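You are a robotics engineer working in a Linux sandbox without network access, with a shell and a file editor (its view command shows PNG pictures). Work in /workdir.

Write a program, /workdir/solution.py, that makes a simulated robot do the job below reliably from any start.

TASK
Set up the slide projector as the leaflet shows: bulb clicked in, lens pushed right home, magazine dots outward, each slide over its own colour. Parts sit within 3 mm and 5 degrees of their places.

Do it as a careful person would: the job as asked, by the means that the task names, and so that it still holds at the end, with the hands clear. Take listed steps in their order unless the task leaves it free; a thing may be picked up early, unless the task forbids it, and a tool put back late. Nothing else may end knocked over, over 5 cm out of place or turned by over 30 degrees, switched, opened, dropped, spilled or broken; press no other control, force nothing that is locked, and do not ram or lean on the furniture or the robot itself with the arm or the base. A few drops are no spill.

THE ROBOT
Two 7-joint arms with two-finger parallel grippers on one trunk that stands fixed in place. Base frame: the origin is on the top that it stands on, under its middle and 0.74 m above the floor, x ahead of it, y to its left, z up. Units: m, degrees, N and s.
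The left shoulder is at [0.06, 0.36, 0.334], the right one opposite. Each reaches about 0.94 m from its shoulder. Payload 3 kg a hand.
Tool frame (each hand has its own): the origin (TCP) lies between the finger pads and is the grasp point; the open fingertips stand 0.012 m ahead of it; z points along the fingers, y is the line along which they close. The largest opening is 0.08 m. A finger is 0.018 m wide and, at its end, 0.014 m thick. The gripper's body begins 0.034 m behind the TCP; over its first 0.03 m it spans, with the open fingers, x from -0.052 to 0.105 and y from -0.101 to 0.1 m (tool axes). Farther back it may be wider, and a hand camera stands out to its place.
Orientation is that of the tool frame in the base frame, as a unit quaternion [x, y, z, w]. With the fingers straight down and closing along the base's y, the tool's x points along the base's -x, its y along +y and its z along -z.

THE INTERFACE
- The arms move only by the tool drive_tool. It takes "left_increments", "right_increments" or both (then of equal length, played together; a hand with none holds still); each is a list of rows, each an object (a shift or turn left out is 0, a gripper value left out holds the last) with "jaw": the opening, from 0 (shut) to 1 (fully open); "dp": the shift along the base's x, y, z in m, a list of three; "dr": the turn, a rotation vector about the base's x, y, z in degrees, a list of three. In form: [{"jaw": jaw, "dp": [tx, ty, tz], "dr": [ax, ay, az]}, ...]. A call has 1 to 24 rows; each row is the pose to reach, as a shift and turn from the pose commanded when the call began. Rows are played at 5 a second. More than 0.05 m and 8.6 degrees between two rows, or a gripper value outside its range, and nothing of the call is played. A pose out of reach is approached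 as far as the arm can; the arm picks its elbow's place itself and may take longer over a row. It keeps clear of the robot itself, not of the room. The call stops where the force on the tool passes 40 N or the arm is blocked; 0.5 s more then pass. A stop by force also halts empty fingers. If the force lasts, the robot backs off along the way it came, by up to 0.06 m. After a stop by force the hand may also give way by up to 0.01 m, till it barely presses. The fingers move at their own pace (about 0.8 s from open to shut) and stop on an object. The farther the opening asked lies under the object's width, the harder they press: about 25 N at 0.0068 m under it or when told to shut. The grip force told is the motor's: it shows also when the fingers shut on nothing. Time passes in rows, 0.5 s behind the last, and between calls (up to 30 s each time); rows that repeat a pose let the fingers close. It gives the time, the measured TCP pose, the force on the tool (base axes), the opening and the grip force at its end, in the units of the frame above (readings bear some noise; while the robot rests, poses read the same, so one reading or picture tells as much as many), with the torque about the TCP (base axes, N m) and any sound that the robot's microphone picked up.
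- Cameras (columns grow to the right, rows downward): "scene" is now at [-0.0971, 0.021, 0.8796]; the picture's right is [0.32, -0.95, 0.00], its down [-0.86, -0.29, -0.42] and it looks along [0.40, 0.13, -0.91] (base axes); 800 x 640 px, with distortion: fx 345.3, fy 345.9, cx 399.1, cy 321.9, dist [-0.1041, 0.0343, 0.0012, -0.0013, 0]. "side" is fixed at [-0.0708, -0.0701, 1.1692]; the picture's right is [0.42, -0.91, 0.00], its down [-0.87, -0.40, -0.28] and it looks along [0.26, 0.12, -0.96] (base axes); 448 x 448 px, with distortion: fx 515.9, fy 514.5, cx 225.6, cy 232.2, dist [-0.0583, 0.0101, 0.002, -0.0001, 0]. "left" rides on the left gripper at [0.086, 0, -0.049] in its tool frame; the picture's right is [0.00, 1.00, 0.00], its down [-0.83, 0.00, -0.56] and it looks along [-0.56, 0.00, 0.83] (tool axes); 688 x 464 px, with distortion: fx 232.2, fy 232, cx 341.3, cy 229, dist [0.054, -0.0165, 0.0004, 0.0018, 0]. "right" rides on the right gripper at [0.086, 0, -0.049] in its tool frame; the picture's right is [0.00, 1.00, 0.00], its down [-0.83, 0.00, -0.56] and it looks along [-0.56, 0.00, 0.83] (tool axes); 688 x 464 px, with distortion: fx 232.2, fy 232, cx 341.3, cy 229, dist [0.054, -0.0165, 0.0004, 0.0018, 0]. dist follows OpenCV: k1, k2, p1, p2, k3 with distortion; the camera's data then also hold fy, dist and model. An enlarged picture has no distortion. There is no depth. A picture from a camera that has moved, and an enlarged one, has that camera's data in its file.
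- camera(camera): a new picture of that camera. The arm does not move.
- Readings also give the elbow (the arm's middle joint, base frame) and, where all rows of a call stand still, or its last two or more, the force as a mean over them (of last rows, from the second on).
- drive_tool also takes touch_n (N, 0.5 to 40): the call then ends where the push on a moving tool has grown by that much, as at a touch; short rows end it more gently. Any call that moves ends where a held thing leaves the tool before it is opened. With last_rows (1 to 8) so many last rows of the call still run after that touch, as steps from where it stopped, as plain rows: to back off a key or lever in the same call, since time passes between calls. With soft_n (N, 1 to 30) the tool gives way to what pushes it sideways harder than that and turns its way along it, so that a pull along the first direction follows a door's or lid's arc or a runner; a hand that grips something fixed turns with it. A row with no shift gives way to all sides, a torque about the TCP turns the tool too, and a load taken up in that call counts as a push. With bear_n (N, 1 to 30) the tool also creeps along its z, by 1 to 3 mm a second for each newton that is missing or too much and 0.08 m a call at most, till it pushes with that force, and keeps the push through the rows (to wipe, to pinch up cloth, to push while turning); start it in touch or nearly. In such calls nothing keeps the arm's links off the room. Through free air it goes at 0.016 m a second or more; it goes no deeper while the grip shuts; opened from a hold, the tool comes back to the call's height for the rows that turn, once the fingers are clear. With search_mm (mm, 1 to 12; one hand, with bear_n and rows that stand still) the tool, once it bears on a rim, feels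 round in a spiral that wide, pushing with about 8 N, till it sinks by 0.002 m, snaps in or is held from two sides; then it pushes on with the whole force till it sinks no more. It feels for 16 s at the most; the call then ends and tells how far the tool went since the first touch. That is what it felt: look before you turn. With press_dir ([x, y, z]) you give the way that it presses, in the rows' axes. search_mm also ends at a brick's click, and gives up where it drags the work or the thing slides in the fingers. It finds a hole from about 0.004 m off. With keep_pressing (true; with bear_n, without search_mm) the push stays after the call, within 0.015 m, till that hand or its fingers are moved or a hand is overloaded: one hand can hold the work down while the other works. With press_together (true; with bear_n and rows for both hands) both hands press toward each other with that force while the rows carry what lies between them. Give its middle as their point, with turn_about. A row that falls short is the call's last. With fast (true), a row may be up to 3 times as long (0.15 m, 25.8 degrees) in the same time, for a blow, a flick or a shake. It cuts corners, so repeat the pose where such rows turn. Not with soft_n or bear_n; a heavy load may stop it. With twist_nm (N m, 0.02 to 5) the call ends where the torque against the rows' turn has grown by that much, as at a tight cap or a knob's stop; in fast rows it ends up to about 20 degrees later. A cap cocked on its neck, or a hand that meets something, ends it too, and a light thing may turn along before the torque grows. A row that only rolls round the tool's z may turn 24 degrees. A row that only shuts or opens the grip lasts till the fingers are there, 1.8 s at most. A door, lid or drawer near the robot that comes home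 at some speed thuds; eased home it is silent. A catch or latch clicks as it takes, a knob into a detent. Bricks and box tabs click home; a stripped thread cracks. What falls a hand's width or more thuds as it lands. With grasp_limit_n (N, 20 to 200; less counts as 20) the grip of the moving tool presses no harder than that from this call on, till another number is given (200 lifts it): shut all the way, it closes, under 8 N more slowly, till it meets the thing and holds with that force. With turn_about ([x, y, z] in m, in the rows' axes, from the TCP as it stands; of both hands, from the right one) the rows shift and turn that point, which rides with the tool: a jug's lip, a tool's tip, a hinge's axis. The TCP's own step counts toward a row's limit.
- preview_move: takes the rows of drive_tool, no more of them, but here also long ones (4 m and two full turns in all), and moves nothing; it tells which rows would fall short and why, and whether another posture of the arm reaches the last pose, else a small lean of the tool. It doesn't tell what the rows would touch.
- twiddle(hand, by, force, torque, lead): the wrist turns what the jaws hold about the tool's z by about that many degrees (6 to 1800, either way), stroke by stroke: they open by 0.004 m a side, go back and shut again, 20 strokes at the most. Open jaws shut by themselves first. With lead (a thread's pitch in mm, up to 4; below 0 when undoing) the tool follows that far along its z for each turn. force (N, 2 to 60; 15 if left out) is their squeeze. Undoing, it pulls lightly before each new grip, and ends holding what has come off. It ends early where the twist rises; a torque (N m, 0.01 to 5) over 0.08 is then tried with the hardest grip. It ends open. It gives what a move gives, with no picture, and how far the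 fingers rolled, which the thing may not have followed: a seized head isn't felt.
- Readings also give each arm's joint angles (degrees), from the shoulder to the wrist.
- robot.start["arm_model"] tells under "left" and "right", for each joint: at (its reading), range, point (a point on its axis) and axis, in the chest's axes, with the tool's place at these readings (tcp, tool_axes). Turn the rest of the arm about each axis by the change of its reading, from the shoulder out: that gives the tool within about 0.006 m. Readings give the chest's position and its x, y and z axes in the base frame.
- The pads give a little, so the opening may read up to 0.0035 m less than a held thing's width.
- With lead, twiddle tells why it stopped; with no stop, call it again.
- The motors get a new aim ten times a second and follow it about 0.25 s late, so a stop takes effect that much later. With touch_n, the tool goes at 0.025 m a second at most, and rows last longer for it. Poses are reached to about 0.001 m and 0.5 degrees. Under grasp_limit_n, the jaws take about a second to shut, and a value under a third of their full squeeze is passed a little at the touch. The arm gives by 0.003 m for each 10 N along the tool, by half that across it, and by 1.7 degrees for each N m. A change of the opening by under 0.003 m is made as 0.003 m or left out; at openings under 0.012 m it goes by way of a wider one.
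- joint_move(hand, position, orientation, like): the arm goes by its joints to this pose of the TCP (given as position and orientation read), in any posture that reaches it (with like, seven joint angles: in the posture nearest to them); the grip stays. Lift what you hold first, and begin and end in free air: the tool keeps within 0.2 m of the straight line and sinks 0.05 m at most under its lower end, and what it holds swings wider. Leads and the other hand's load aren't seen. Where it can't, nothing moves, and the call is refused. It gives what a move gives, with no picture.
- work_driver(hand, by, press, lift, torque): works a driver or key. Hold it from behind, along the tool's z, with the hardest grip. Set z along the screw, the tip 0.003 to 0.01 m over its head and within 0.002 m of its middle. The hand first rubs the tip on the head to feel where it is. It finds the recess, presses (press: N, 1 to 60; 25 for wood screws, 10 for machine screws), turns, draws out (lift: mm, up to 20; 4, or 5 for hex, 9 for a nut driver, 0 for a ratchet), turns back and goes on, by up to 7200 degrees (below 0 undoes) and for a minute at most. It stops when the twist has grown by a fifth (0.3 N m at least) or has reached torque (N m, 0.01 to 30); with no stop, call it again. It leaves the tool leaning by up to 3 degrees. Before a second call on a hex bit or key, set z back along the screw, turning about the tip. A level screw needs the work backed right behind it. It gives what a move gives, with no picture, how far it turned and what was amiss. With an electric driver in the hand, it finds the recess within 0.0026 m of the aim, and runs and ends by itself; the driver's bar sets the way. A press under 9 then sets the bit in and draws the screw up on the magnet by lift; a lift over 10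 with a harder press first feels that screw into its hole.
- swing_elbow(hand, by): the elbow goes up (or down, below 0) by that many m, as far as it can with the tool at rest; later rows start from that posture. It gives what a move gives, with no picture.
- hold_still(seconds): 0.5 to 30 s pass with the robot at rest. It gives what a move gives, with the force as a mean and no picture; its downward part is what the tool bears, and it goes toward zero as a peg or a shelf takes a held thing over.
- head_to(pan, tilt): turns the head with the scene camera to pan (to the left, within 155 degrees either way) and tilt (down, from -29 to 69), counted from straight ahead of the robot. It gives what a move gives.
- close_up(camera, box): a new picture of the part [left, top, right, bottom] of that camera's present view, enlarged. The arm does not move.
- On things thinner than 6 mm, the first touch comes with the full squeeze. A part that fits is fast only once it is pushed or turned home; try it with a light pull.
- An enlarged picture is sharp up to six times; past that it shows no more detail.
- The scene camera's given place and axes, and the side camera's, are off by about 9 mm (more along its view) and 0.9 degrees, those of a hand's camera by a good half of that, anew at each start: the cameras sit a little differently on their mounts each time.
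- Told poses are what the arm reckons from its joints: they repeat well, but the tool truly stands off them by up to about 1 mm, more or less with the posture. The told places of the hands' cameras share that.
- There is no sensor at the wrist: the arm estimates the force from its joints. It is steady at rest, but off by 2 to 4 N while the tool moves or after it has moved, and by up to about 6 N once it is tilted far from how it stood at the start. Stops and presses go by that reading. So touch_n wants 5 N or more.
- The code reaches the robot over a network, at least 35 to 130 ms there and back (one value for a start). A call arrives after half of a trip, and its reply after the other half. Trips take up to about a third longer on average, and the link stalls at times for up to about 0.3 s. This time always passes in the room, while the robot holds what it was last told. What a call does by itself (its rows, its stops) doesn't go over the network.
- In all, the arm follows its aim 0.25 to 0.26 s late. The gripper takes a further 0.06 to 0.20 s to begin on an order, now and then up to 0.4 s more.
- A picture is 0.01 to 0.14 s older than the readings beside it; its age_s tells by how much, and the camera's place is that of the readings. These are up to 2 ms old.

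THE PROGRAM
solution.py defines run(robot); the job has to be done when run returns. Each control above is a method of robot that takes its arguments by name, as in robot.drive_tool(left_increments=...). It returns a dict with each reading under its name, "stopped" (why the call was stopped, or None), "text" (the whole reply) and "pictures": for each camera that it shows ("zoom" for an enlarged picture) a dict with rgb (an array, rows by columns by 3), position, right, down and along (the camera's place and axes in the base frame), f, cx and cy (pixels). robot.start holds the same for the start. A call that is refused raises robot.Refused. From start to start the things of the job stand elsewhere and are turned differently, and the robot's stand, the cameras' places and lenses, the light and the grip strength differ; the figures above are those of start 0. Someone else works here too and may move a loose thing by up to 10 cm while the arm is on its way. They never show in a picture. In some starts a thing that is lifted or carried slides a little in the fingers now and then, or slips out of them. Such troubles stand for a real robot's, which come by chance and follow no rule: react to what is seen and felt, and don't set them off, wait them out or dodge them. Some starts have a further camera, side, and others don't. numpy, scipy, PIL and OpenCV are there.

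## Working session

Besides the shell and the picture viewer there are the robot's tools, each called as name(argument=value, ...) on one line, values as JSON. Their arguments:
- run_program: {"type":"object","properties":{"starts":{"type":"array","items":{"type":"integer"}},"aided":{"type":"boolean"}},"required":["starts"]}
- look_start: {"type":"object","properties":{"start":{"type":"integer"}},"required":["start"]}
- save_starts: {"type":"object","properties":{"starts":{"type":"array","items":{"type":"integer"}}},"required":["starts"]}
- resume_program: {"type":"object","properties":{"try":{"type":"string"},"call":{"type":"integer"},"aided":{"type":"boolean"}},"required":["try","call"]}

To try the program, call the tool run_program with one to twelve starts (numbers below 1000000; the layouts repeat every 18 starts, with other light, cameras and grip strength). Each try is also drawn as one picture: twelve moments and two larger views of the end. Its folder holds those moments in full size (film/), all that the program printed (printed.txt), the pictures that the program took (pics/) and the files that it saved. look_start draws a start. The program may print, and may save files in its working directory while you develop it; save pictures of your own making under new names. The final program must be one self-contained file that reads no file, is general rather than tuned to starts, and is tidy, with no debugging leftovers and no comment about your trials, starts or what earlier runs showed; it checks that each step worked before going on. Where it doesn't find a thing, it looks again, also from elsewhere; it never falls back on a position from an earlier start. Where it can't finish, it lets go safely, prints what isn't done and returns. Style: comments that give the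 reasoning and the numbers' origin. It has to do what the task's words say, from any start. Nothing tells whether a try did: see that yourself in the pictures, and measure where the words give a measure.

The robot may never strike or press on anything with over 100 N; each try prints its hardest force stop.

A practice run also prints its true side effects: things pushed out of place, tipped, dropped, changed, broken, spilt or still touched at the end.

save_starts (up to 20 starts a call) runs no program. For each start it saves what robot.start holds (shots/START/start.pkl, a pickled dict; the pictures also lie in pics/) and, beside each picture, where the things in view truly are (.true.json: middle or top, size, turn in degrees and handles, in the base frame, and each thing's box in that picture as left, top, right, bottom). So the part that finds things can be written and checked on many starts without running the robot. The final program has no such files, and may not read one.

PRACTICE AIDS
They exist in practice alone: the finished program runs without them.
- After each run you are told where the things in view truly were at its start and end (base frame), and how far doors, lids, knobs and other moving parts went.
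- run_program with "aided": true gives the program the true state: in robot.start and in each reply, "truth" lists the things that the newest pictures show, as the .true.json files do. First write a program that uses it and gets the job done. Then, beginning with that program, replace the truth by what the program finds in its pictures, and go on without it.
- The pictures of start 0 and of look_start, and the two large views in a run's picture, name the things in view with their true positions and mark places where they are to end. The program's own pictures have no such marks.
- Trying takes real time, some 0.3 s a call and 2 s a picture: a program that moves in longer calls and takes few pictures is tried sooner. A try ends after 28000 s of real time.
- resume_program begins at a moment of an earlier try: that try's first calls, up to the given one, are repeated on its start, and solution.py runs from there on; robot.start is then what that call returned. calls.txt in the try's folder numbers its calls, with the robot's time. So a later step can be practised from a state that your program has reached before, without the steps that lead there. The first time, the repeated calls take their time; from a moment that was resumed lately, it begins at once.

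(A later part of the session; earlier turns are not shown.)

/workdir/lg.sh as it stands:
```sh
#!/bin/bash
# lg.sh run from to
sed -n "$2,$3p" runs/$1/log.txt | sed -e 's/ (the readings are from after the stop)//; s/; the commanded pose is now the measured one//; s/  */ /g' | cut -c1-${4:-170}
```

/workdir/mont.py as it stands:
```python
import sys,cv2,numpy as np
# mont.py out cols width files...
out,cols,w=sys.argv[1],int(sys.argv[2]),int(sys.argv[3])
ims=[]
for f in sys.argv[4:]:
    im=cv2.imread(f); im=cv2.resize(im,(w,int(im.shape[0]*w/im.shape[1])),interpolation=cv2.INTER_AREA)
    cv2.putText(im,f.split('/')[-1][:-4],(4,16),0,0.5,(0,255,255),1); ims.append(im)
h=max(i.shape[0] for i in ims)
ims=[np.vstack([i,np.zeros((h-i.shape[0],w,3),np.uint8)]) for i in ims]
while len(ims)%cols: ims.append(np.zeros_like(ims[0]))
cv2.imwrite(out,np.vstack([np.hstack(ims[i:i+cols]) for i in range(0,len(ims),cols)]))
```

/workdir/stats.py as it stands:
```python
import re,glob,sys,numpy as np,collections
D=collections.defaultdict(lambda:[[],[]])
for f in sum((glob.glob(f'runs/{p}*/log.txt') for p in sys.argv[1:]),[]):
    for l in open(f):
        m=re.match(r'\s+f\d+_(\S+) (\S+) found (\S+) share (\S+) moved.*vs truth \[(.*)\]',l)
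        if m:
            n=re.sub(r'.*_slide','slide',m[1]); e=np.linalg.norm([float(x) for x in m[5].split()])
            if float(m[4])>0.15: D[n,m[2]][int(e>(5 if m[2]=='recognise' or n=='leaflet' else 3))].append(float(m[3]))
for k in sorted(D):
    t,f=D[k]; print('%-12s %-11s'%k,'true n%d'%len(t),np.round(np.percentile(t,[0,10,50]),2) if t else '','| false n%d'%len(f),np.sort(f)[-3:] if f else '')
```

View /workdir/v/a.png

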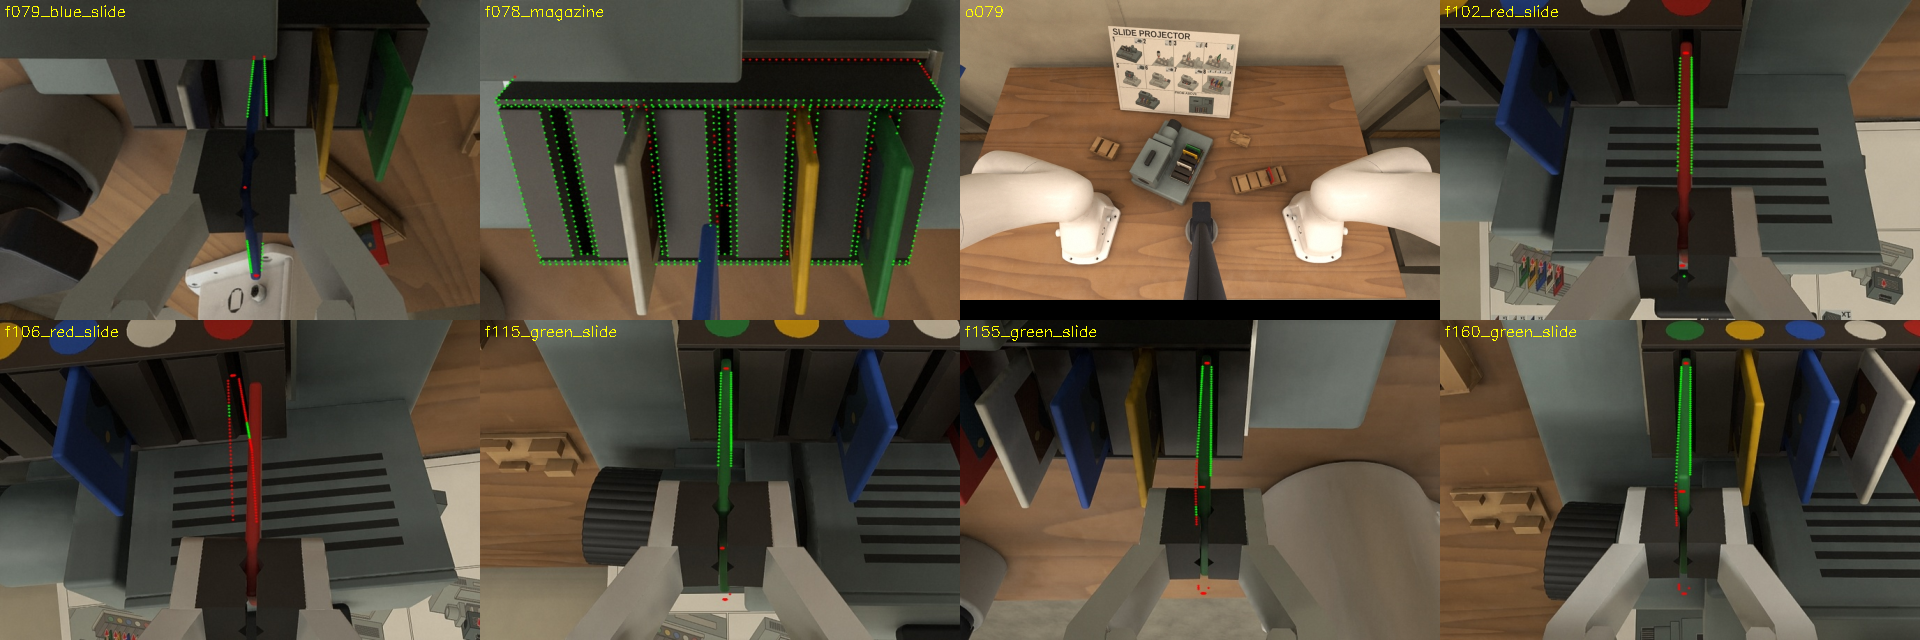

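```bash
cd /workdir; n=$(grep -n "install.*slide" runs/028_start6/log.txt | head -1 | cut -d: -f1); sed -n "$n,\$p" runs/028_start6/log.txt | grep -v "survey\|overview\|recover\|plan_pick\|magazine check_home" | sed -e 's/ (the readings are from after the stop)//; s/; the commanded pose is now the measured one//; s/  */ /g; s/visit \([0-9.]*\) \[[^]]*\]/v\1/g; s/ real [0-9]*//; s/_slide//' | cut -c1-150; grep -n "def fingers_shape" -A22 src/parts.py; grep -n "def magazine_shape" -A22 src/parts.py
```

```text
== install white slide t 495
 > REFUSED joint_move joint_move was refused: it found no way there; nothing moved
 f078_white refine found 0.92 share 0.82 moved [0.3 1. 0.3] [-0.1 -0.1 -0.4] vs truth [0.7 0.1 0.3]
 f079_yellow refine found 0.90 share 0.60 moved [0.5 0.4 0.2] [-0.1 -0.1 2.1] vs truth [0.4 0.1 0. ]
 grasp -> width 2.3
 put_in white slide v2.1 t 532
 f081_white end True at 0.4 max 0.72 found 0.00 share 0.00 moved [ 0. -0. 0.] [0. 0. 0.] vs truth [ 0.7 -0.4 1.1]
 > drive_tool 548.3 stopped in row 8 (left hand): TOUCH
 push_home -> True off [0.6 0.7 0.1] force [-0.7, -0.8, 0.4]
 inspect white slide t 553
 f084_white refine found 0.86 share 0.62 moved [0.9 2.4 5.3] [ 0.2 -0.3 0.2] vs truth [1.3 2.4 5.8]
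Setback: the white slide isn't right home.
== install white slide t 574
 inspect white slide t 574
 f085_white refine found 0.84 share 0.63 moved [-0. 0.3 0.6] [-0. 0.1 0. ] vs truth [1.3 2.7 6.4]
 f086_white refine found 0.90 share 0.92 moved [ 0.6 -3. -1.4] [-1.1 -0.1 -0.1] vs truth [ 1.9 -0.4 5. ]
 grasp -> width 2.3
 show_face white slide t 605
 > unlike [ 7. 6. 1. -6. -5. -1. -22.]
 > joint_move 609.2 heard: thud
 > joint_move 609.2 stopped (left hand): the held thing left the tool
Setback: the left arm didn't get there: stopped (left hand): the held thing left the tool.
 f087_white climb5 w0.019 found 0.33 share 1.00 moved [ 6.3 -21.9 0. ] [-0.2 0.1 92.8] vs truth [ -6.6 -15.3 27. ]
 f088_white climb12 w0.405 found 0.80 share 1.00 moved [ 0.7 -0.3 -0. ] [-0.9 -0.1 0.3] vs truth [ 1.4 0.7 -0.5]
== install blue slide t 616
 f089_blue refine found 0.94 share 0.60 moved [-0.2 1.4 -0. ] [-0.1 -0. 0.5] vs truth [-0.5 -0.4 0. ]
 f090_red refine found 0.97 share 0.60 moved [ 0.7 -1. -0.1] [ 0. -0.1 1.3] vs truth [-0.3 -0.6 -0.2]
 grasp -> width 2.3
 hand_over blue slide grip w3 c2.0 v3.4 v4.1 t 653
 f091_blue hand_over found 0.96 share 0.85 moved [-0.1 0.3 0. ] [-0.2 -0.2 -0.2] vs truth [ 0.1 -0.5 0.7]
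 grasp -> width 2.3
 put_in blue slide v1.9 t 674
 f093_blue end True at 0.4 max 1.10 found 0.00 share 0.00 moved [0. 0. 0.] [0. 0. 0.] vs truth [ 1.6 -0.3 0.2]
 > drive_tool 694.2 stopped in row 9 (left hand): TOUCH
 push_home -> True off [ 0.5 -0.1 0.4] force [-1.5, -1.2, 1.4]
 inspect blue slide t 699
 f096_blue refine found 0.94 share 1.00 moved [-0.5 0.1 8.8] [-0. -0.1 -0. ] vs truth [ 1.1 -0.1 9.1]
Setback: the blue slide isn't right home.
== install blue slide t 716
 inspect blue slide t 716
 f097_blue refine found 0.92 share 0.63 moved [-0.3 -0.6 -6.8] [-0.8 -0.2 -0.5] vs truth [ 0.9 -0.7 2.3]
== install red slide t 725
 f098_red refine found 0.94 share 0.60 moved [-0.1 0.3 0.2] [-0. 0. 0.1] vs truth [-0.3 -0.3 -0.1]
 f099_green refine found 0.97 share 0.60 moved [ 0.6 -0.5 0.2] [ 0.1 -0.1 0.9] vs truth [-0.5 -0.4 -0.2]
 grasp -> width 2.3
 hand_over red slide grip w3 c2.0 v3.3 v1.6 t 750
 f100_red hand_over found 0.88 share 0.82 moved [ 0.2 -0.2 0.9] [-0.1 -0.1 0. ] vs truth [0.2 1.5 0.9]
 grasp -> width 2.3
 put_in red slide v3.5 t 773
 f102_red end False at 2.4 max 1.46 found 0.00 share 0.00 moved [0. 0. 0.] [0. 0. 0.] vs truth [-0.7 -0.2 3.8]
Setback: the red slide seems to have slipped.
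== install red slide t 805
 show_face red slide t 805
 f103_red climb10 w0.154 found 0.97 share 0.16 moved [ 2.2 -2.7 9.5] [ 2.8 -2.2 -4.8] vs truth [-0.1 2.3 -6.2]
 put_in red slide v6.6 t 823
 > unlike [-12. -0. 12. 0. 0. -0. -1.]
 > drive_tool 847.5 stopped in row 8 (left hand): TOUCH
 push_home -> False off [-0.2 0.3 29. ] force [-0.6, -0.6, 0.2]
 f106_red end False at -5.0 max 0.05 found 0.00 share 0.00 moved [ 0. -0. -0.] [0. 0. 0.] vs truth [ 2.7 -3.1 -3.9]
Setback: the red slide seems to have slipped.
== install red slide t 861
 show_face red slide t 861
 f107_red climb10 w0.548 found 0.91 share 0.83 moved [-2. 0.9 -4.8] [-3. 4.8 5. ] vs truth [-0.4 -0.2 -0.3]
 put_in red slide v10.9 t 876
 > unlike [-12. -0. 12. 0. 0. 0. -0.]
 > drive_tool 904.6 stopped in row 8 (left hand): TOUCH
 push_home -> True off [ 0.9 -0. -0.3] force [-1.9, -1.5, 1.8]
 inspect red slide t 909
 f111_red refine found 0.86 share 0.57 moved [ 0.3 1.1 -0.5] [ 1.7 -0.1 0.3] vs truth [-0.4 0. -0.1]
== install green slide t 922
 f112_green refine found 0.97 share 0.60 moved [0.5 0.2 0.1] [0. 0. 0.1] vs truth [-0.1 -0.3 -0.1]
 grasp -> width 2.3
 hand_over green slide grip w3 c2.0 v3.4 v4.1 t 945
 > unlike [-9. 0. 9. -0. 0. 0. -1.]
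 f113_green hand_over found 0.87 share 0.87 moved [ 0.4 0.7 -2.6] [ 0.2 0.1 -0.1] vs truth [-2.3 2.6 2.5]
 grasp -> width 2.1
 put_in green slide v1.9 t 966
 f115_green end False at 2.2 max 0.93 found 0.00 share 0.00 moved [ 0. 0. -0.] [0. 0. 0.] vs truth [-0.4 0.1 4.3]
Setback: the green slide seems to have slipped.
== install green slide t 991
 show_face green slide t 991
Setback: the right hand doesn't see the green slide.
 > unlike [ -6. 2. 21. 1. 10. 1. -23.]
 > joint_move 1011.5 heard: thud
 > joint_move 1011.5 stopped (left hand): the held thing left the tool
== install green slide t 1021
Setback: the green slide has slipped out.
 f116_green climb5 w0.026 found 0.34 share 1.00 moved [-1.4 -0.2 0.1] [0.1 0. 2.4] vs truth [-16.6 -5.2 27.1]
 f117_green climb12 w0.132 found 0.84 share 1.00 moved [ 14.6 10.9 -17.3] [-26.1 -36.9 172.7] vs truth [ 1.8 1.5 -2.8]
== install white slide t 1021
 inspect white slide t 1021
 f118_white refine found 0.88 share 1.00 moved [-1.2 -0.9 -0.1] [0.8 0.4 0.3] vs truth [ 0.2 -0.2 -0.6]
 f119_white refine found 0.87 share 1.00 moved [-0.1 0.6 0.2] [ 0.4 -0.3 -0. ] vs truth [ 0.1 0.4 -0.5]
 > drive_tool 1059.8 stopped in row 1 (right hand): the force on the tool passed its limit at 40 N
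 grasp -> width 48.8
 f120_white check_hold found 0.10 share 1.00 moved [ 1.7 -0. 1.6] [ 0.1 -0.9 -0.1] vs truth [ 0.2 -2. 57.7]
Setback: the white slide has slipped.
 set_down white slide t 1073
 > drive_tool 1086.6 stopped in row 10 (right hand): TOUCH
 f121_white refine found 0.03 share 1.00 moved [-1.3 1.9 -2.8] [ 0.4 0.6 -0.2] vs truth [ -20.3 -716.1 -3.3]
Setback: the white slide isn't where it was.
 f122_white climb12 w0.401 found 0.79 share 1.00 moved [ 1.5 1.1 -1.7] [-1.5 -0.8 -0. ] vs truth [ 1.8 0.6 -2.2]
== install yellow slide t 1096
 f123_yellow refine found 0.95 share 0.58 moved [-1.1 0.3 -0.2] [ 0. -0. 0.2] vs truth [-0.7 0.4 -0.2]
 grasp -> width 2.5
 hand_over yellow slide grip w3 c2.0 v4.9 v3.4 t 1122
 f124_yellow hand_over found 0.86 share 0.87 moved [0.5 0.3 0.3] [ 0.3 -0.7 -0.2] vs truth [ 0.9 1.1 -0. ]
 grasp -> width 2.3
 hand_over yellow slide grip w50 c6.1 v8.8 v3.3 t 1146
 f125_yellow hand_over found 0.92 share 0.92 moved [-0.1 -0.3 -0.3] [-0.1 0.3 -0.5] vs truth [-0.4 0.5 0.5]
 grasp -> width 49.4
 f126_yellow check_hold found 0.86 share 0.80 moved [-0.5 -0.1 0.9] [0.1 0.4 0.4] vs truth [0.7 0.1 0.9]
 put_in yellow slide v17.5 t 1173
 > REFUSED joint_move joint_move was refused: it found no way there; nothing moved
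 f127_yellow check_hold found 0.89 share 0.80 moved [-0.5 -0. 0.9] [0.1 0.6 0.3] vs truth [-0.7 -0.4 -0.2]
 f129_yellow check_hold found 0.87 share 0.80 moved [-0.3 -0. 0.9] [0.1 0.5 0.4] vs truth [ 0.2 -0.6 -0.7]
 > drive_tool 1201.2 stopped in row 8 (right hand): TOUCH
 push_home -> True off [ 0.5 0.1 -0.2] force [-0.4, -0.8, 0.7]
 > drive_tool 1204.1 right hand out of reach, approached as far as the arm can: row 6 (row 6: the arm would meet the robot's body; short by 0.006 m an
 f132_yellow put_in found 0.84 share 0.60 moved [-0.2 0.3 -0.5] [ 1.2 0. -0.3] vs truth [ 0.1 -0.1 -0.5]
== install white slide t 1205
 inspect white slide t 1205
 f133_white refine found 0.87 share 1.00 moved [-2. -0.9 2.1] [1.4 1.3 0.2] vs truth [-0.2 -0.4 -0.2]
 f134_white refine found 0.88 share 1.00 moved [-0.3 0.3 -0.4] [ 0.4 -0.5 -0. ] vs truth [-0.5 -0.1 -0.6]
 > drive_tool 1243.7 stopped in row 1 (right hand): the force on the tool passed its limit at 40 N
Setback: the fingers missed the white slide.
== install white slide t 1255
 inspect white slide t 1255
 f135_white refine found 0.87 share 1.00 moved [-0.3 -0.3 -0.1] [-0.3 0.2 0. ] vs truth [ 0.3 -0.4 -0.7]
 f136_white refine found 0.89 share 1.00 moved [-0. 0.6 0. ] [ 0.1 -0. 0.1] vs truth [ 0.3 0.2 -0.7]
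 > drive_tool 1279.9 stopped in row 10 (right hand): TOUCH
 grasp -> width 48.6
 f137_white check_hold found 0.79 share 0.85 moved [ 0. -0. -0.9] [ 0. -0.1 0.1] vs truth [-0.2 -0.1 0. ]
 hand_over white slide grip w3 c2.0 v2.4 v2.1 t 1285
 f138_white check_hold found 0.86 share 0.85 moved [ 0.1 -0. -0.9] [ 0.1 -0.1 0.1] vs truth [-0.3 -0.6 -0.4]
 f139_white hand_over found 0.93 share 1.00 moved [ 0.1 -0.2 1.7] [-0.1 -0.2 0.2] vs truth [-0.4 -0.1 0.6]
 grasp -> width 2.3
 show_face white slide t 1307
 f140_white climb10 w0.483 found 0.81 share 0.73 moved [-0.7 -0.3 0.8] [-0.1 0.8 -0.2] vs truth [ 0. -0.3 0.3]
 put_in white slide v4.3 t 1320
 > drive_tool 1341.3 stopped in row 9 (left hand): TOUCH
 push_home -> True off [ 0.2 -1. -0.2] force [-2.3, 0.1, 1.3]
 inspect white slide t 1346
 f144_white refine found 0.83 share 0.53 moved [-0.7 1.4 0.9] [ 2.2 -0.1 -0.3] vs truth [0.7 1.4 1.2]
== install green slide t 1351
 inspect green slide t 1351
 f145_green refine found 0.91 share 1.00 moved [-1.3 -2.3 2.3] [ 0.2 -0.4 0.2] vs truth [ 0.4 -0.9 -0.6]
 > unlike [-8. 0. 8. -0. -2. 0. 1.]
 f146_green refine found 0.91 share 1.00 moved [-0.2 0.4 0.3] [ 0.2 0.1 -0.1] vs truth [ 0.3 -0.5 -0.3]
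 grasp -> width 48.8
 f147_green check_hold found 0.88 share 0.85 moved [-0.3 0. -0.4] [ 0. 0.3 -0.1] vs truth [ 0.6 -0.9 -0.1]
 hand_over green slide grip w3 c2.0 v2.5 v2.7 t 1377
 f148_green check_hold found 0.86 share 0.85 moved [-0.4 0.1 -0.4] [-0.1 0.3 -0.2] vs truth [ 0.1 -0.1 0.7]
 f149_green hand_over found 0.96 share 0.65 moved [ 0.1 0.5 -0.4] [0.3 0.6 0.5] vs truth [ 0.1 -0.6 -0.2]
 grasp -> width 2.3
 show_face green slide t 1398
 f150_green climb10 w0.513 found 0.85 share 0.66 moved [ 0.7 -0.7 -0.1] [ 0.3 -1.2 -0.2] vs truth [-0.2 -0.9 -0.3]
 hand_over green slide grip w3 c0.0 v7.9 v4.2 t 1412
 > unlike [-8. 0. 8. -0. 0. 0. -0.]
 f151_green hand_over found 0.95 share 0.87 moved [-0.5 0. -0.3] [-0.7 0.1 -0. ] vs truth [0.7 0.2 0.7]
 grasp -> width 2.3
 show_face green slide t 1447
 f152_green climb10 w0.502 found 0.84 share 0.68 moved [ 0.3 -0.4 0.9] [-0.3 -0.9 0.2] vs truth [-0.1 0. -0.5]
 put_in green slide v4.1 t 1467
 > drive_tool 1490.6 stopped in row 7 (left hand): TOUCH
 push_home -> False off [-0.2 -0.4 28.5] force [-1.6, -0.9, 0.8]
 f155_green end False at 1.8 max 0.66 found 0.00 share 0.00 moved [ 0. 0. -0.] [0. 0. 0.] vs truth [0. 0.3 5.5]
Setback: the green slide seems to have slipped.
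 > unlike [-8. 0. 8. -0. 0. 0. -0.]
== install green slide t 1505
 show_face green slide t 1505
 > unlike [ 1. 2. -9. 14. -3. -17. -1.]
 > joint_move 1514.0 heard: thud
 > joint_move 1514.0 stopped (left hand): the held thing left the tool
Setback: the right arm didn't get there: stopped (left hand): the held thing left the tool.
 f156_green climb5 w0.229 found 0.73 share 1.00 moved [-0.2 -0.7 -0.1] [-0.1 -0. 1. ] vs truth [-2.8 -0. 3.9]
 f157_green climb12 w0.265 found 0.74 share 1.00 moved [-0.1 -0.8 -1.3] [-1.1 0.8 0.7] vs truth [-2.6 -0.2 2.7]
== install green slide t 1522
 > unlike [ 9. -0. -9. 0. -1. -0. 0.]
 f158_green refine found 0.86 share 0.60 moved [-0.7 -0.1 0.1] [ 0.1 0. -0.9] vs truth [-3.5 -0.2 4. ]
 grasp -> width 2.1
 put_in green slide v4.3 t 1547
 f160_green end True at 1.2 max 1.03 found 0.00 share 0.00 moved [0. 0. 0.] [0. 0. 0.] vs truth [-2.8 0.3 6.8]
 > drive_tool 1563.2 stopped in row 5 (left hand): TOUCH
 push_home -> False off [ 0.2 0.1 29. ] force [-1.2, -1.1, 0.4]
 f162_green end True at 1.0 max 0.99 found 0.00 share 0.00 moved [0. 0. 0.] [0. 0. 0.] vs truth [-2.3 -0.3 6.9]
 > drive_tool 1569.3 stopped in row 11 (left hand): TOUCH
 > drive_tool 1586.2 the left tool went since the first touch: [-0.0004, 0.0025, -0.0007]
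 > drive_tool 1587.9 stopped in row 5 (left hand): TOUCH
 push_home -> False off [-3.1 -0.1 28. ] force [-2.0, -1.0, 0.4]
Setback: the green slide doesn't go in.
== install green slide t 1601
 show_face green slide t 1601
 > unlike [ 9. -0. -9. -0. 0. -0. 0.]
 f164_green climb10 w0.326 found 0.83 share 0.39 moved [-3.2 0.7 5.9] [ 0.5 0.5 -1.1] vs truth [-0.9 -1. -0.1]
 put_in green slide v9.4 t 1618
 > drive_tool 1647.1 stopped in row 9 (left hand): TOUCH
 push_home -> True off [ 0.4 0.1 -0.3] force [-1.2, -0.7, 2.8]
 inspect green slide t 1651
 f168_green refine found 0.91 share 0.61 moved [ 0.6 0.1 -0.2] [-0.3 -0.1 -1.1] vs truth [-0.1 0. 0.4]
The projector is set up.
10:def fingers_shape(width):
11-    """The fingers' clearest lines as the hand's own camera sees them, in the tool frame."""
12-    s = Shape(0.7)
13-    for side in (1, -1):
14-        for a, b in (((9, 9.3, -5), (9, 9.3, 7)), ((9, 14.26, -5), (9, 14.15, 7)), ((9, 1.5, 9.5), (9, 12.5, 9.5)),
15-                     ((-9, 1.5, -5.4), (-9, 6.5, -5.4)), ((8, 7.96, -6), (-8, 7.96, -6)),
16-                     ((9.2, 16.08, -7), (9.2, 24.5, -20)), ((9.2, 8.58, -7), (9.2, 15.4, -18)),
17-                     ((-9.2, 8.6, -7), (-9.2, 14.5, -18))):
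18-            s.line(*((np.array([a, b]) + Y * width * 500) * [1, side, 1]), X, X)
19-    return s
20-
21-
22-def feet_shape():
23-    """The outline of the arms' foot plates on the table, as the head's camera sees it."""
24-    outline = [(72, 0), (69, 20), (60.5, 37.5), (48, 52.5), (34.5, 62.5), (24, 69.5), (15, 83), (9, 90), (3, 94), (-5, 94),
25-               (-135, 68), (-146, 51), (-152, 33), (-154.5, 15), (-154.5, -15), (-152, -33), (-146, -51), (-135, -70)]
26-    s = Shape(3.0)
27-    for foot in FOOT.values():
28-        points = [foot * 1000 + [x, -y * np.sign(foot[1]), 0] for x, y in outline]
29-        for a, b in zip(points, points[1:]):
30-            s.line(a, b, Z, Z)
31-    return s
32-
148:def magazine_shape():
149-    """The dots are on its -y side."""
150-    s = Shape()
151-    for k in range(-2, 4):
152-        back, front = max((k - 1) * PITCH + 2, -59), min(k * PITCH - 2, 59)
153-        top = ([(back, 26), (back + 2, 28)] if k > -2 else [(back, 28)]) + (
154-            [(front - 2, 28), (front, 26)] if k < 3 else [(front, 28)])
155-        s.bar([(back, 0)] + top + [(front, 0)], -26.2, 26.2, "xzy", ends=False)
156-    for side in (1, -1):
157-        s.bar([(side * y, z) for y, z in ((29, 0), (29, 28), (27.6, 28), (26.2, 26.2), (26.2, 0))], -59, 59, "yzx")
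158-    s.paint("black", -54, 54, -24, 24, 26, 26)
159-    for way in (1, -1):
160-        s.paint("not black", -54, 54, way * 45, way * 45, 14, 14)
161-        s.paint("not black", way * 75, way * 75, -24, 24, 14, 14)
162-    return s
163-
164-
165-def block_shape():
166-    """The wooden block with a hole for the bulb."""
167-    s = Shape(2.0)
168-    s.block(-30, 30, -30, 30, 0, 19)
169-    s.ring(O, "z", 8.5, 19, (0, 1), (0, 1))
170-    s.paint("hole", -3, 3, -3, 3, 19, 19)
```

```bash
cd /workdir; d=runs/028_start7; python3 mont.py v/a.png 3 640 $d/f080*.jpg $d/f082*.jpg $d/f088*.jpg $d/f081*.jpg $d/f083*.jpg $d/f098*.jpg
```

```text
(no output)
```

View /workdir/v/a.png

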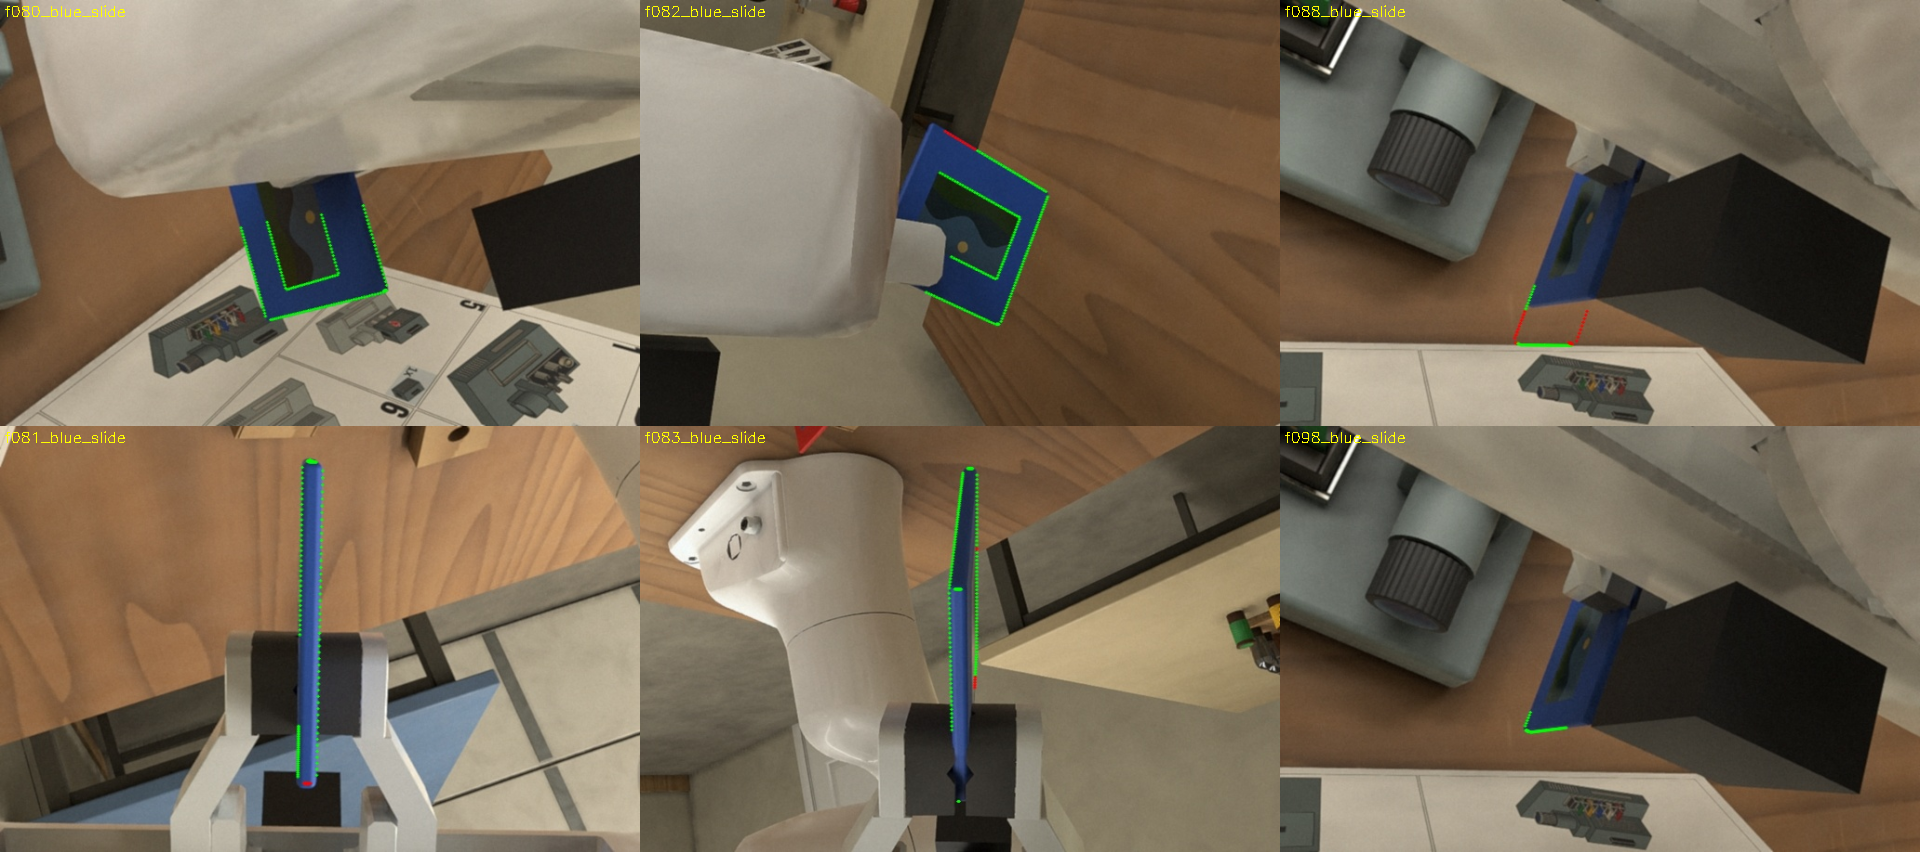

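```bash
cd /workdir; grep -n "105[5-9]\.\|106[0-2]\.\|127[6-9]\.\|128[0-3]\." runs/028_start6/calls.txt | cut -c1-260; echo; ./lg.sh 028_start2 96 135 170; echo ...; ./lg.sh 028_start2 205 250 170
```

```text
700:700 1055.5 s drive_tool
701:701 1058.2 s drive_tool
702:702 1059.0 s drive_tool
703:703 1059.8 s drive_tool
704:704 1062.0 s drive_tool
843:843 1277.1 s drive_tool
844:844 1279.9 s drive_tool
845:845 1280.6 s drive_tool
846:846 1282.0 s drive_tool

 f048_lens put_in found 0.55 share 0.63 moved [-0.1 -1.3 -0.4] [ 1.3 -0.2 0.5] vs truth [-0.1 -0.7 0.9]
== install magazine t 315 real 271
 f049_magazine refine found 0.69 share 1.00 moved [-2.5 1.7 -0.7] [-0.1 0. 0.2] vs truth [ 0.3 0.6 -0.4]
 read_dots -> magazine None
 f050_magazine refine found 0.85 share 1.00 moved [-1. -1. 0.3] [-0.1 0.2 0.1] vs truth [-0.7 -0.4 -0.1]
 read_dots -> magazine red white blue yellow green
 plan_pick -> magazine 5.29 right grip w58 c0.1 visit 1.4 [ 10. 22. 13. 126. -12. 43. -11.]
 f051_magazine refine found 0.71 share 1.00 moved [0.2 0.2 0.1] [-0. -0. -0.1] vs truth [-0.5 -0.2 -0. ]
 grasp -> width 58.1
 > drive_tool 353.1 stopped in row 8 (right hand): the held thing left the tool
Setback: the right hand didn't get there: stopped in row 8 (right hand): the held thing left the tool.
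 recover t 353 real 295
 survey t 354 real 295
 overview -> True
 f052_magazine climb5 w0.125 found 0.55 share 1.00 moved [0.3 0.6 0.2] [ 0.2 -0.1 0.5] vs truth [ 2.8 -1.4 0.2]
 f053_magazine climb12 w0.115 found 0.53 share 1.00 moved [-0.4 1.2 1.3] [ 1.4 -0.1 0.8] vs truth [ 2.1 -0.8 1.3]
 survey -> leaflet [654 182 0]; projector [271 219 0] d0; magazine [ 516 -184 0] d3; red slide [166 -84 29] d1; blue slide [ 161 -120 29] d2; yellow slide [184 -13 29] d1
== install magazine t 359 real 306
 f054_magazine refine found 0.85 share 1.00 moved [-4.1 0.6 -0.2] [-0.2 0.3 0.4] vs truth [-1.2 -0.8 0.1]
 read_dots -> magazine red white blue yellow green
 plan_pick -> magazine 5.18 right grip w58 c0.1 visit 1.3 [ 4. 24. 20. 124. -16. 44. -7.]
 f055_magazine refine found 0.70 share 1.00 moved [ 0.6 0.3 -0.1] [-0. -0.1 -0.1] vs truth [-0.6 -0.4 0. ]
 grasp -> width 58.1
 f056_magazine check_hold found 0.75 share 0.97 moved [ 0.5 -0.3 -0.8] [-0.1 0.2 0. ] vs truth [ 0.5 0. -0.2]
 put_in magazine visit 4.5 [ 62. 19. 12. 129. -24. 24. -165.] t 390 real 324
 f057_magazine check_hold found 0.73 share 0.98 moved [ 0.6 -0.3 -0.5] [-0.1 -1.6 -0.1] vs truth [ 1.1 -0.4 0.4]
 f058_projector check_home found 0.62 share 0.06 moved [ 0.1 0.4 -0.1] [-0. -0. 0.3] vs truth [-0.1 0.3 0.3]
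 f059_magazine check_hold found 0.74 share 0.98 moved [ 0.6 -0.3 -0.5] [-0.1 -1.6 -0.1] vs truth [ 1. -0.7 -0.1]
 f060_projector check_home found 0.47 share 0.02 moved [-0.2 -0.2 -0.4] [-0. -0. -0.] vs truth [-0.4 -0.3 0. ]
 > drive_tool 410.6 stopped in row 9 (right hand): TOUCH
 push_home -> True off [-0.1 0.3 -1. ] force [-3.3, -2.5, 1.5]
 f061_projector check_home found 0.77 share 0.15 moved [-0.1 0.3 -0.1] [-0. -0. 0.3] vs truth [-0.3 0.2 0.2]
 f062_magazine put_in found 0.79 share 0.97 moved [-0.3 0.7 -0.4] [ 0.1 -0.4 0. ] vs truth [ 0.2 0.3 -0.2]
 f063_magazine refine found 0.74 share 0.92 moved [-0.5 1. -0.1] [ 0.1 -0. 0. ] vs truth [-0. 0.6 0.1]
 read_dots -> magazine red white blue yellow green
 plan_pick -> red slide 12.5 right grip w3 c2.0 visit 8.3 [ -4. -32. 73. 166. 63. 49. 24.]
 plan_pick -> white slide 6.61 right grip w3 c2.0 visit 3.5 [ 72. 1. -4. 155. -0. 24. 82.]
== install white slide t 430 real 359
 plan_pick -> white slide 6.61 right grip w3 c2.0 visit 3.5 [ 72. 1. -4. 155. -0. 24. 82.]
 f064_white_slide refine found 0.94 share 0.65 moved [-1.1 -0.8 0.2] [ 0.1 -0. 0.8] vs truth [-1. 0.1 0.2]
...
 f093_magazine check_home found 0.82 share 0.63 moved [-0. -0.1 0.1] [-0. 0. -0.] vs truth [-0.3 -0. -0.4]
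 f094_blue_slide end True at -0.0 max 0.69 found 0.00 share 0.00 moved [0. 0. 0.] [0. 0. 0.] vs truth [-0.7 -0.1 0.4]
 f095_magazine check_home found 0.59 share 0.48 moved [-0. 0.1 0.2] [-0. 0. 0.] vs truth [-0.3 0. -0.2]
 > drive_tool 697.8 stopped in row 9 (right hand): TOUCH
 push_home -> True off [-0.4 -0. 0.2] force [-1.3, -0.2, 2.4]
 f096_magazine check_home found 0.72 share 0.62 moved [ 0. -0.5 -0.1] [-0. -0. 0.1] vs truth [-0.3 -0.5 -0.3]
 inspect blue slide t 702 real 551
 f097_blue_slide refine found 0.82 share 0.57 moved [1.8 0.5 1.6] [ 1.1 -1.7 1.4] vs truth [1.5 1. 1.2]
 recover t 709 real 556
 survey t 709 real 556
 overview -> True
 f098_magazine confirm found 0.44 share 0.53 moved [0.9 1.3 0.1] [ 0. 0. -0.1] vs truth [ 0.6 0.9 -0.3]
 survey -> leaflet [654 182 0]; projector [271 219 0] d0; lamp block [260 546 0] d1
== install magazine t 715 real 567
 inspect magazine t 715 real 567
 f099_magazine refine found 0.52 share 0.64 moved [-0.1 0.9 0.2] [-0. 0. -0.3] vs truth [-0.5 0.4 -0.2]
 f100_magazine climb12 w0.022 found 0.53 share 0.64 moved [12.3 -6. 49.6] [ 0.8 -0.5 179.7] vs truth [-0.4 0.5 -0.4]
Setback: the magazine isn't where it was.
 recover t 724 real 586
 survey t 724 real 586
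 overview -> True
 f101_magazine climb12 w0.021 found 0.42 share 0.68 moved [-16.2 16.1 57.2] [ -2.1 3.5 178.4] vs truth [-3.5 -2.3 7.2]
 look_out magazine t 739 real 601
 f102_magazine climb12 w0.036 found 0.56 share 0.74 moved [ 7.4 32.7 1.2] [-0. -2. -2.2] vs truth [-1.4 -0.1 1.2]
 survey -> leaflet [654 182 0] d6; projector [271 219 0] d0; magazine [217 229 51] d2; lamp block [260 546 0] d1
== install magazine t 753 real 609
 inspect magazine t 753 real 609
 f103_magazine refine found 0.71 share 0.65 moved [ 0.6 0.9 -1. ] [-0.3 2.4 -0.2] vs truth [-0.8 0.7 0.3]
 f104_magazine refine found 0.72 share 0.55 moved [-0.1 1. -0.3] [0.1 0.1 0.8] vs truth [-0.6 0.5 -0.1]
 read_dots -> magazine red white blue yellow green
 recover t 764 real 619
 survey t 764 real 619
 overview -> True
 f105_magazine confirm found 0.43 share 0.65 moved [ 1. -0.3 -0. ] [-0.1 0.1 -0.4] vs truth [ 0.4 0.3 -0.1]
 survey -> leaflet [654 182 0]; projector [271 219 0] d0; lamp block [260 546 0] d1
== install magazine t 771 real 627
 inspect magazine t 771 real 627
 f106_magazine refine found 0.52 share 0.67 moved [ 0.5 -0.1 -0.1] [ 0. -0. -0.4] vs truth [-0.1 0.4 -0.2]
 f107_magazine climb12 w0.021 found 0.53 share 0.64 moved [11.8 -4.9 49.1] [ 1.1 -0.9 179.3] vs truth [-0.5 0.5 -0.9]
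Setback: the magazine isn't where it was.
 recover t 780 real 639
 survey t 780 real 639
 overview -> True
 f108_magazine climb12 w0.023 found 0.42 share 0.66 moved [-14.5 16.6 55.1] [ -1.8 4.1 179. ] vs truth [-2.7 -2. 5.1]
 look_out magazine t 793 real 652
 f109_magazine climb12 w0.036 found 0.69 share 0.65 moved [ -5.9 -11.4 50.9] [ 0.9 -0.8 179.2] vs truth [-1. 0.3 0.9]
```

```bash
cd /workdir; python3 stats.py 027 028; n=$(grep -n "Setback" runs/028_start0/log.txt | head -1 | cut -d: -f1); ./lg.sh 028_start0 $((n-7)) $((n+45)) 150; n=$(grep -n "Setback" runs/028_start6/log.txt | head -1 | cut -d: -f1); ./lg.sh 028_start6 $((n-3)) $((n+12)) 150;  n=$(grep -n "Setback" runs/028_start4/log.txt | head -1 | cut -d: -f1); ./lg.sh 028_start4 $((n-5)) $((n+12)) 150
```

```text
bulb         check_hold  true n41 [0.26 0.54 0.72] | false n7 [0.7  0.75 0.77]
bulb         confirm     true n0  | false n2 [0.25 0.26]
bulb         put_in      true n10 [0.56 0.58 0.63] | false n2 [0.24 0.29]
bulb         refine      true n32 [0.58 0.63 0.69] | false n2 [0.19 0.24]
condenser    check_hold  true n9 [0.74 0.76 0.8 ] | false n0 
condenser    confirm     true n2 [0.43 0.43 0.44] | false n0 
condenser    put_in      true n5 [0.79 0.8  0.83] | false n0 
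condenser    refine      true n15 [0.7  0.74 0.82] | false n0 
cover        check_hold  true n29 [0.61 0.67 0.77] | false n0 
cover        put_in      true n9 [0.74 0.76 0.78] | false n0 
cover        refine      true n18 [0.61 0.76 0.84] | false n0 
heat_filter  check_hold  true n20 [0.72 0.81 0.84] | false n0 
heat_filter  hand_over   true n4 [0.88 0.9  0.93] | false n0 
heat_filter  put_in      true n7 [0.79 0.81 0.88] | false n0 
heat_filter  refine      true n17 [0.7  0.78 0.85] | false n0 
lamp_block   refine      true n1 [0.67 0.67 0.67] | false n0 
leaflet      refine      true n2 [0.63 0.64 0.7 ] | false n0 
lens         check_hold  true n27 [0.54 0.57 0.69] | false n0 
lens         put_in      true n9 [0.55 0.57 0.66] | false n0 
lens         refine      true n18 [0.59 0.66 0.7 ] | false n0 
magazine     check_hold  true n29 [0.72 0.74 0.79] | false n0 
magazine     check_home  true n146 [0.54 0.6  0.72] | false n0 
magazine     confirm     true n17 [0.42 0.42 0.43] | false n0 
magazine     put_in      true n9 [0.75 0.77 0.81] | false n0 
magazine     refine      true n84 [0.5  0.52 0.72] | false n0 
projector    check_home  true n137 [0.38 0.52 0.6 ] | false n0 
projector    refine      true n10 [0.36 0.41 0.5 ] | false n0 
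slide        check_hold  true n9 [0.78 0.79 0.86] | false n1 [0.1]
slide        confirm     true n0  | false n3 [0.17 0.31 0.39]
slide        hand_over   true n18 [0.84 0.85 0.88] | false n4 [0.63 0.66 0.87]
slide        put_in      true n15 [0.75 0.8  0.92] | false n2 [0.73 0.93]
slide        refine      true n106 [0.63 0.8  0.88] | false n36 [0.9  0.9  0.94]
 > drive_tool 131.2 the left tool went since the first touch: [-0.0011, -0.0046, -0.0083]
 > drive_tool 131.2 stopped in row 2 (left hand): it sank and bears again, or is held from two sides
 > drive_tool 132.4 stopped in row 3 (left hand): TOUCH
 > drive_tool 134.4 stopped in row 7 (left hand): TOUCH
 push_home -> True off [ -0.5 -10.8 -7.7] force [-5.7, -5.5, 28.4]
 f015_projector check_home found 0.58 share 0.61 moved [-0.1 0.1 -0.1] [0. 0. 0.] vs truth [0.2 0.3 0.4]
 f016_bulb put_in found 0.29 share 1.00 moved [ 0.2 -0.7 -0.1] [-0.8 0.2 0. ] vs truth [ 8.3 55. 22.6]
Setback: the bulb doesn't show in its place.
 recover t 144 real 144
 survey t 144 real 144
 overview -> True
 f017_condenser confirm found 0.46 share 0.48 moved [-0.3 0. -0.1] [-0. 0. -0.1] vs truth [-0.9 2. -0. ]
 f018_bulb confirm found 0.26 share 1.00 moved [3.8 1.1 0.1] [-0. 0. 0.] vs truth [11.8 56.8 22.9]
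 f019_condenser climb5 w0.147 found 0.46 share 0.48 moved [-0.4 -0.4 -0.1] [ 0. -0. -6.] vs truth [-0.7 2.1 -0.1]
 f020_condenser climb12 w0.035 found 0.90 share 0.18 moved [ 0.1 -1. -2.3] [ 0.1 3.2 -0.6] vs truth [204.2 57. -15.3]
 look_out condenser t 150 real 161
 f021_condenser climb5 w0.691 found 0.64 share 0.67 moved [0.3 1.2 0.1] [-0. -0. 0.1] vs truth [ 0.3 -0.8 0.1]
 f022_condenser climb12 w0.167 found 0.52 share 1.00 moved [-0.3 3.7 4.7] [-2. 2.3 -1.8] vs truth [-0.4 1.8 4.7]
 survey -> leaflet [596 55 0]; projector [215 152 0] d1; cover [342 424 0] d1; magazine [ 382 -212 0] d1; lens [347 -53 25] d3; red slide [ 190 -155 2
== install bulb t 164 real 173
 inspect bulb t 164 real 173
 > unlike [ 13. 0. -12. -0. -0. 0. -0.]
 f023_bulb refine found 0.24 share 1.00 moved [ 2.8 -1.3 -0.6] [4.2 7.1 0. ] vs truth [10.9 54.4 22.2]
 f024_bulb climb12 w0.019 found 0.35 share 0.66 moved [25.3 -3. 42.8] [ 4. -21.1 -33.1] vs truth [14.7 37.1 -8.2]
Setback: the bulb isn't where it was.
 recover t 176 real 184
 survey t 176 real 184
 overview -> True
 f025_condenser confirm found 0.43 share 0.50 moved [-0.8 0.8 -0.1] [ 0. 0. -0.4] vs truth [-0.6 0. 0. ]
 f026_condenser climb5 w0.150 found 0.45 share 0.49 moved [-0.1 -0.7 -0.1] [ 0. -0. -4.1] vs truth [-0.6 1.8 -0.1]
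 f027_condenser climb12 w0.043 found 0.90 share 0.16 moved [-85.5 24.4 -12.7] [-35.6 21.5 148.7] vs truth [118.6 82.4 -25.7]
 f028_bulb climb12 w0.058 found 0.54 share 0.82 moved [ 24. 15.9 -86.2] [ 8.2 -1. 3.4] vs truth [ 1.6 2.9 -9.2]
 look_out condenser t 186 real 207
 f029_condenser climb5 w0.710 found 0.64 share 0.67 moved [-0.5 1.1 0.1] [ 0. -0. 0.1] vs truth [ 0.1 -0.4 0.1]
 f030_condenser climb12 w0.207 found 0.86 share 1.00 moved [ 3.4 -19.2 -6.3] [-33.2 -2.7 -1. ] vs truth [ 4.1 -20.7 -6.3]
 survey -> leaflet [596 55 0]; projector [215 152 0] d1; cover [342 424 0] d1; magazine [ 382 -212 0] d1; lens [347 -53 25] d3; red slide [ 190 -155 2
== install bulb t 202 real 219
 inspect bulb t 202 real 219
 > unlike [ 8. 0. -8. 0. 0. 0. -0.]
 > unlike [ 16. 0. -16. -0. -0. 0. 0.]
 f031_bulb refine found 0.62 share 1.00 moved [-1.3 -3.7 9.9] [-5.6 1. -2.2] vs truth [ 0.3 -0.7 0.7]
 plan_pick -> bulb 18.4 right grip w25 c3.0 visit 4.4 [ 41. 16. 41. 134. -19. 32. 15.]
 f032_bulb refine found 0.66 share 1.00 moved [-1.4 0.2 -0.6] [ 0.3 -0.1 0. ] vs truth [-1.1 -0.5 0.1]
 grasp -> width 26.9
 f033_bulb check_hold found 0.61 share 0.99 moved [0.2 0. 0.3] [-0. 0.6 0.5] vs truth [-1. -0.8 0.2]
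 set_down bulb t 245 real 245
 > drive_tool 259.9 stopped in row 7 (right hand): TOUCH
 f034_bulb refine found 0.68 share 1.00 moved [-0.4 -0. 0. ] [ 0.3 0.1 -0.4] vs truth [-0.4 -0. 0. ]
 plan_pick -> bulb 9.95 right grip w28 c3.7 visit 1.5 [-23. 33. 4. 119. 34. 73. 22.]
 f035_bulb refine found 0.70 share 1.00 moved [0.4 0.3 0.8] [0.3 0.1 0.2] vs truth [0. 0.3 0.8]
 grasp -> width 27.1
 f036_bulb check_hold found 0.74 share 0.83 moved [-0. -0. 0.5] [ 0.1 0.1 -0.1] vs truth [0.8 1. 1.1]
 put_in bulb visit 5.2 [ 17. 33. 62. 135. 27. 13. -94.] t 284 real 271
 push_home -> True off [-8.8 2.5 -0.1] force [1.8, 3.8, -1.0]
 f012_projector check_home found 0.60 share 0.74 moved [ 0.1 -0.1 0.1] [-0. 0. 0.] vs truth [-0. -0. 0.2]
 f013_bulb put_in found 0.24 share 1.00 moved [ 0.5 0.9 -0.2] [-0.1 0.3 -0. ] vs truth [-20.4 -66.1 73.2]
Setback: the bulb doesn't show in its place.
 recover t 99 real 110
 survey t 99 real 110
 > unlike [-8. 0. 8. 0. 1. -0. -1.]
 overview -> True
 f014_bulb confirm found 0.25 share 0.92 moved [1.3 2. 0. ] [-0. -0. 0.] vs truth [-19.5 -65. 73.5]
 survey -> leaflet [ 615 -171 1]; projector [ 309 -217 0] d0; cover [373 80 0] d1; magazine [ 450 -573 0] d2; lens [ 504 -447 20] d6; red slide [ 270 
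== install bulb t 105 real 119
 inspect bulb t 105 real 119
 > unlike [ 8. -0. -8. 0. 0. -0. -1.]
 f015_bulb refine found 0.19 share 1.00 moved [0.2 5.4 0.1] [-1.7 0.1 -0. ] vs truth [-20.6 -61.6 73.5]
 f016_bulb climb5 w0.028 found 0.56 share 1.00 moved [-1. -0.1 -0. ] [-0. 0. 5.] vs truth [ 0.5 -0.8 -0. ]
 f017_bulb climb12 w0.036 found 0.48 share 0.97 moved [ 2.2 -2.5 3.1] [-5.2 1. 0.2] vs truth [ 3.7 -3.3 3.1]
 f057_magazine refine found 0.81 share 0.89 moved [-0. -0.6 0.3] [0.1 0. 0.1] vs truth [-0.7 0.3 -0. ]
 read_dots -> magazine red white blue yellow green
 plan_pick -> red slide 6.05 left grip w3 c0.0 visit 3.9 [ 71. 31. 3. 107. -2. 42. 92.]
== install red slide t 361 real 315
 plan_pick -> red slide 6.05 left grip w3 c0.0 visit 3.9 [ 71. 31. 3. 107. -2. 42. 92.]
Setback: the left arm would come too near the robot.
 recover t 378 real 322
 survey t 380 real 323
 overview -> True
 survey -> leaflet [518 64 0]; projector [200 19 0] d0; red slide [ 241 -255 29] d1; blue slide [ 251 -289 29] d1; yellow slide [ 221 -186 29] d1; gre
 plan_pick -> red slide 6.3 left grip w3 c2.0 visit 3.0 [ 71. 32. 5. 106. -21. 45. -73.]
== install red slide t 391 real 336
 plan_pick -> red slide 6.3 left grip w3 c2.0 visit 3.0 [ 71. 32. 5. 106. -21. 45. -73.]
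 f058_red_slide refine found 0.85 share 0.60 moved [ 0. -0.2 0.2] [ 0.1 -0. 0.4] vs truth [0.2 0.3 0.1]
 f059_blue_slide refine found 0.90 share 0.60 moved [ 0.8 -0.6 0. ] [-0.1 -0.1 1.9] vs truth [ 0.5 -0.2 -0. ]
 f060_green_slide refine found 0.89 share 0.60 moved [ 0.1 -0.5 -0.2] [ 0.1 -0.1 0.6] vs truth [ 0.4 -0.4 -0.2]
 grasp -> width 2.3
 put_in red slide visit 1.2 [ 54. -4. 21. 148. 1. 48. -5.] t 415 real 350
```

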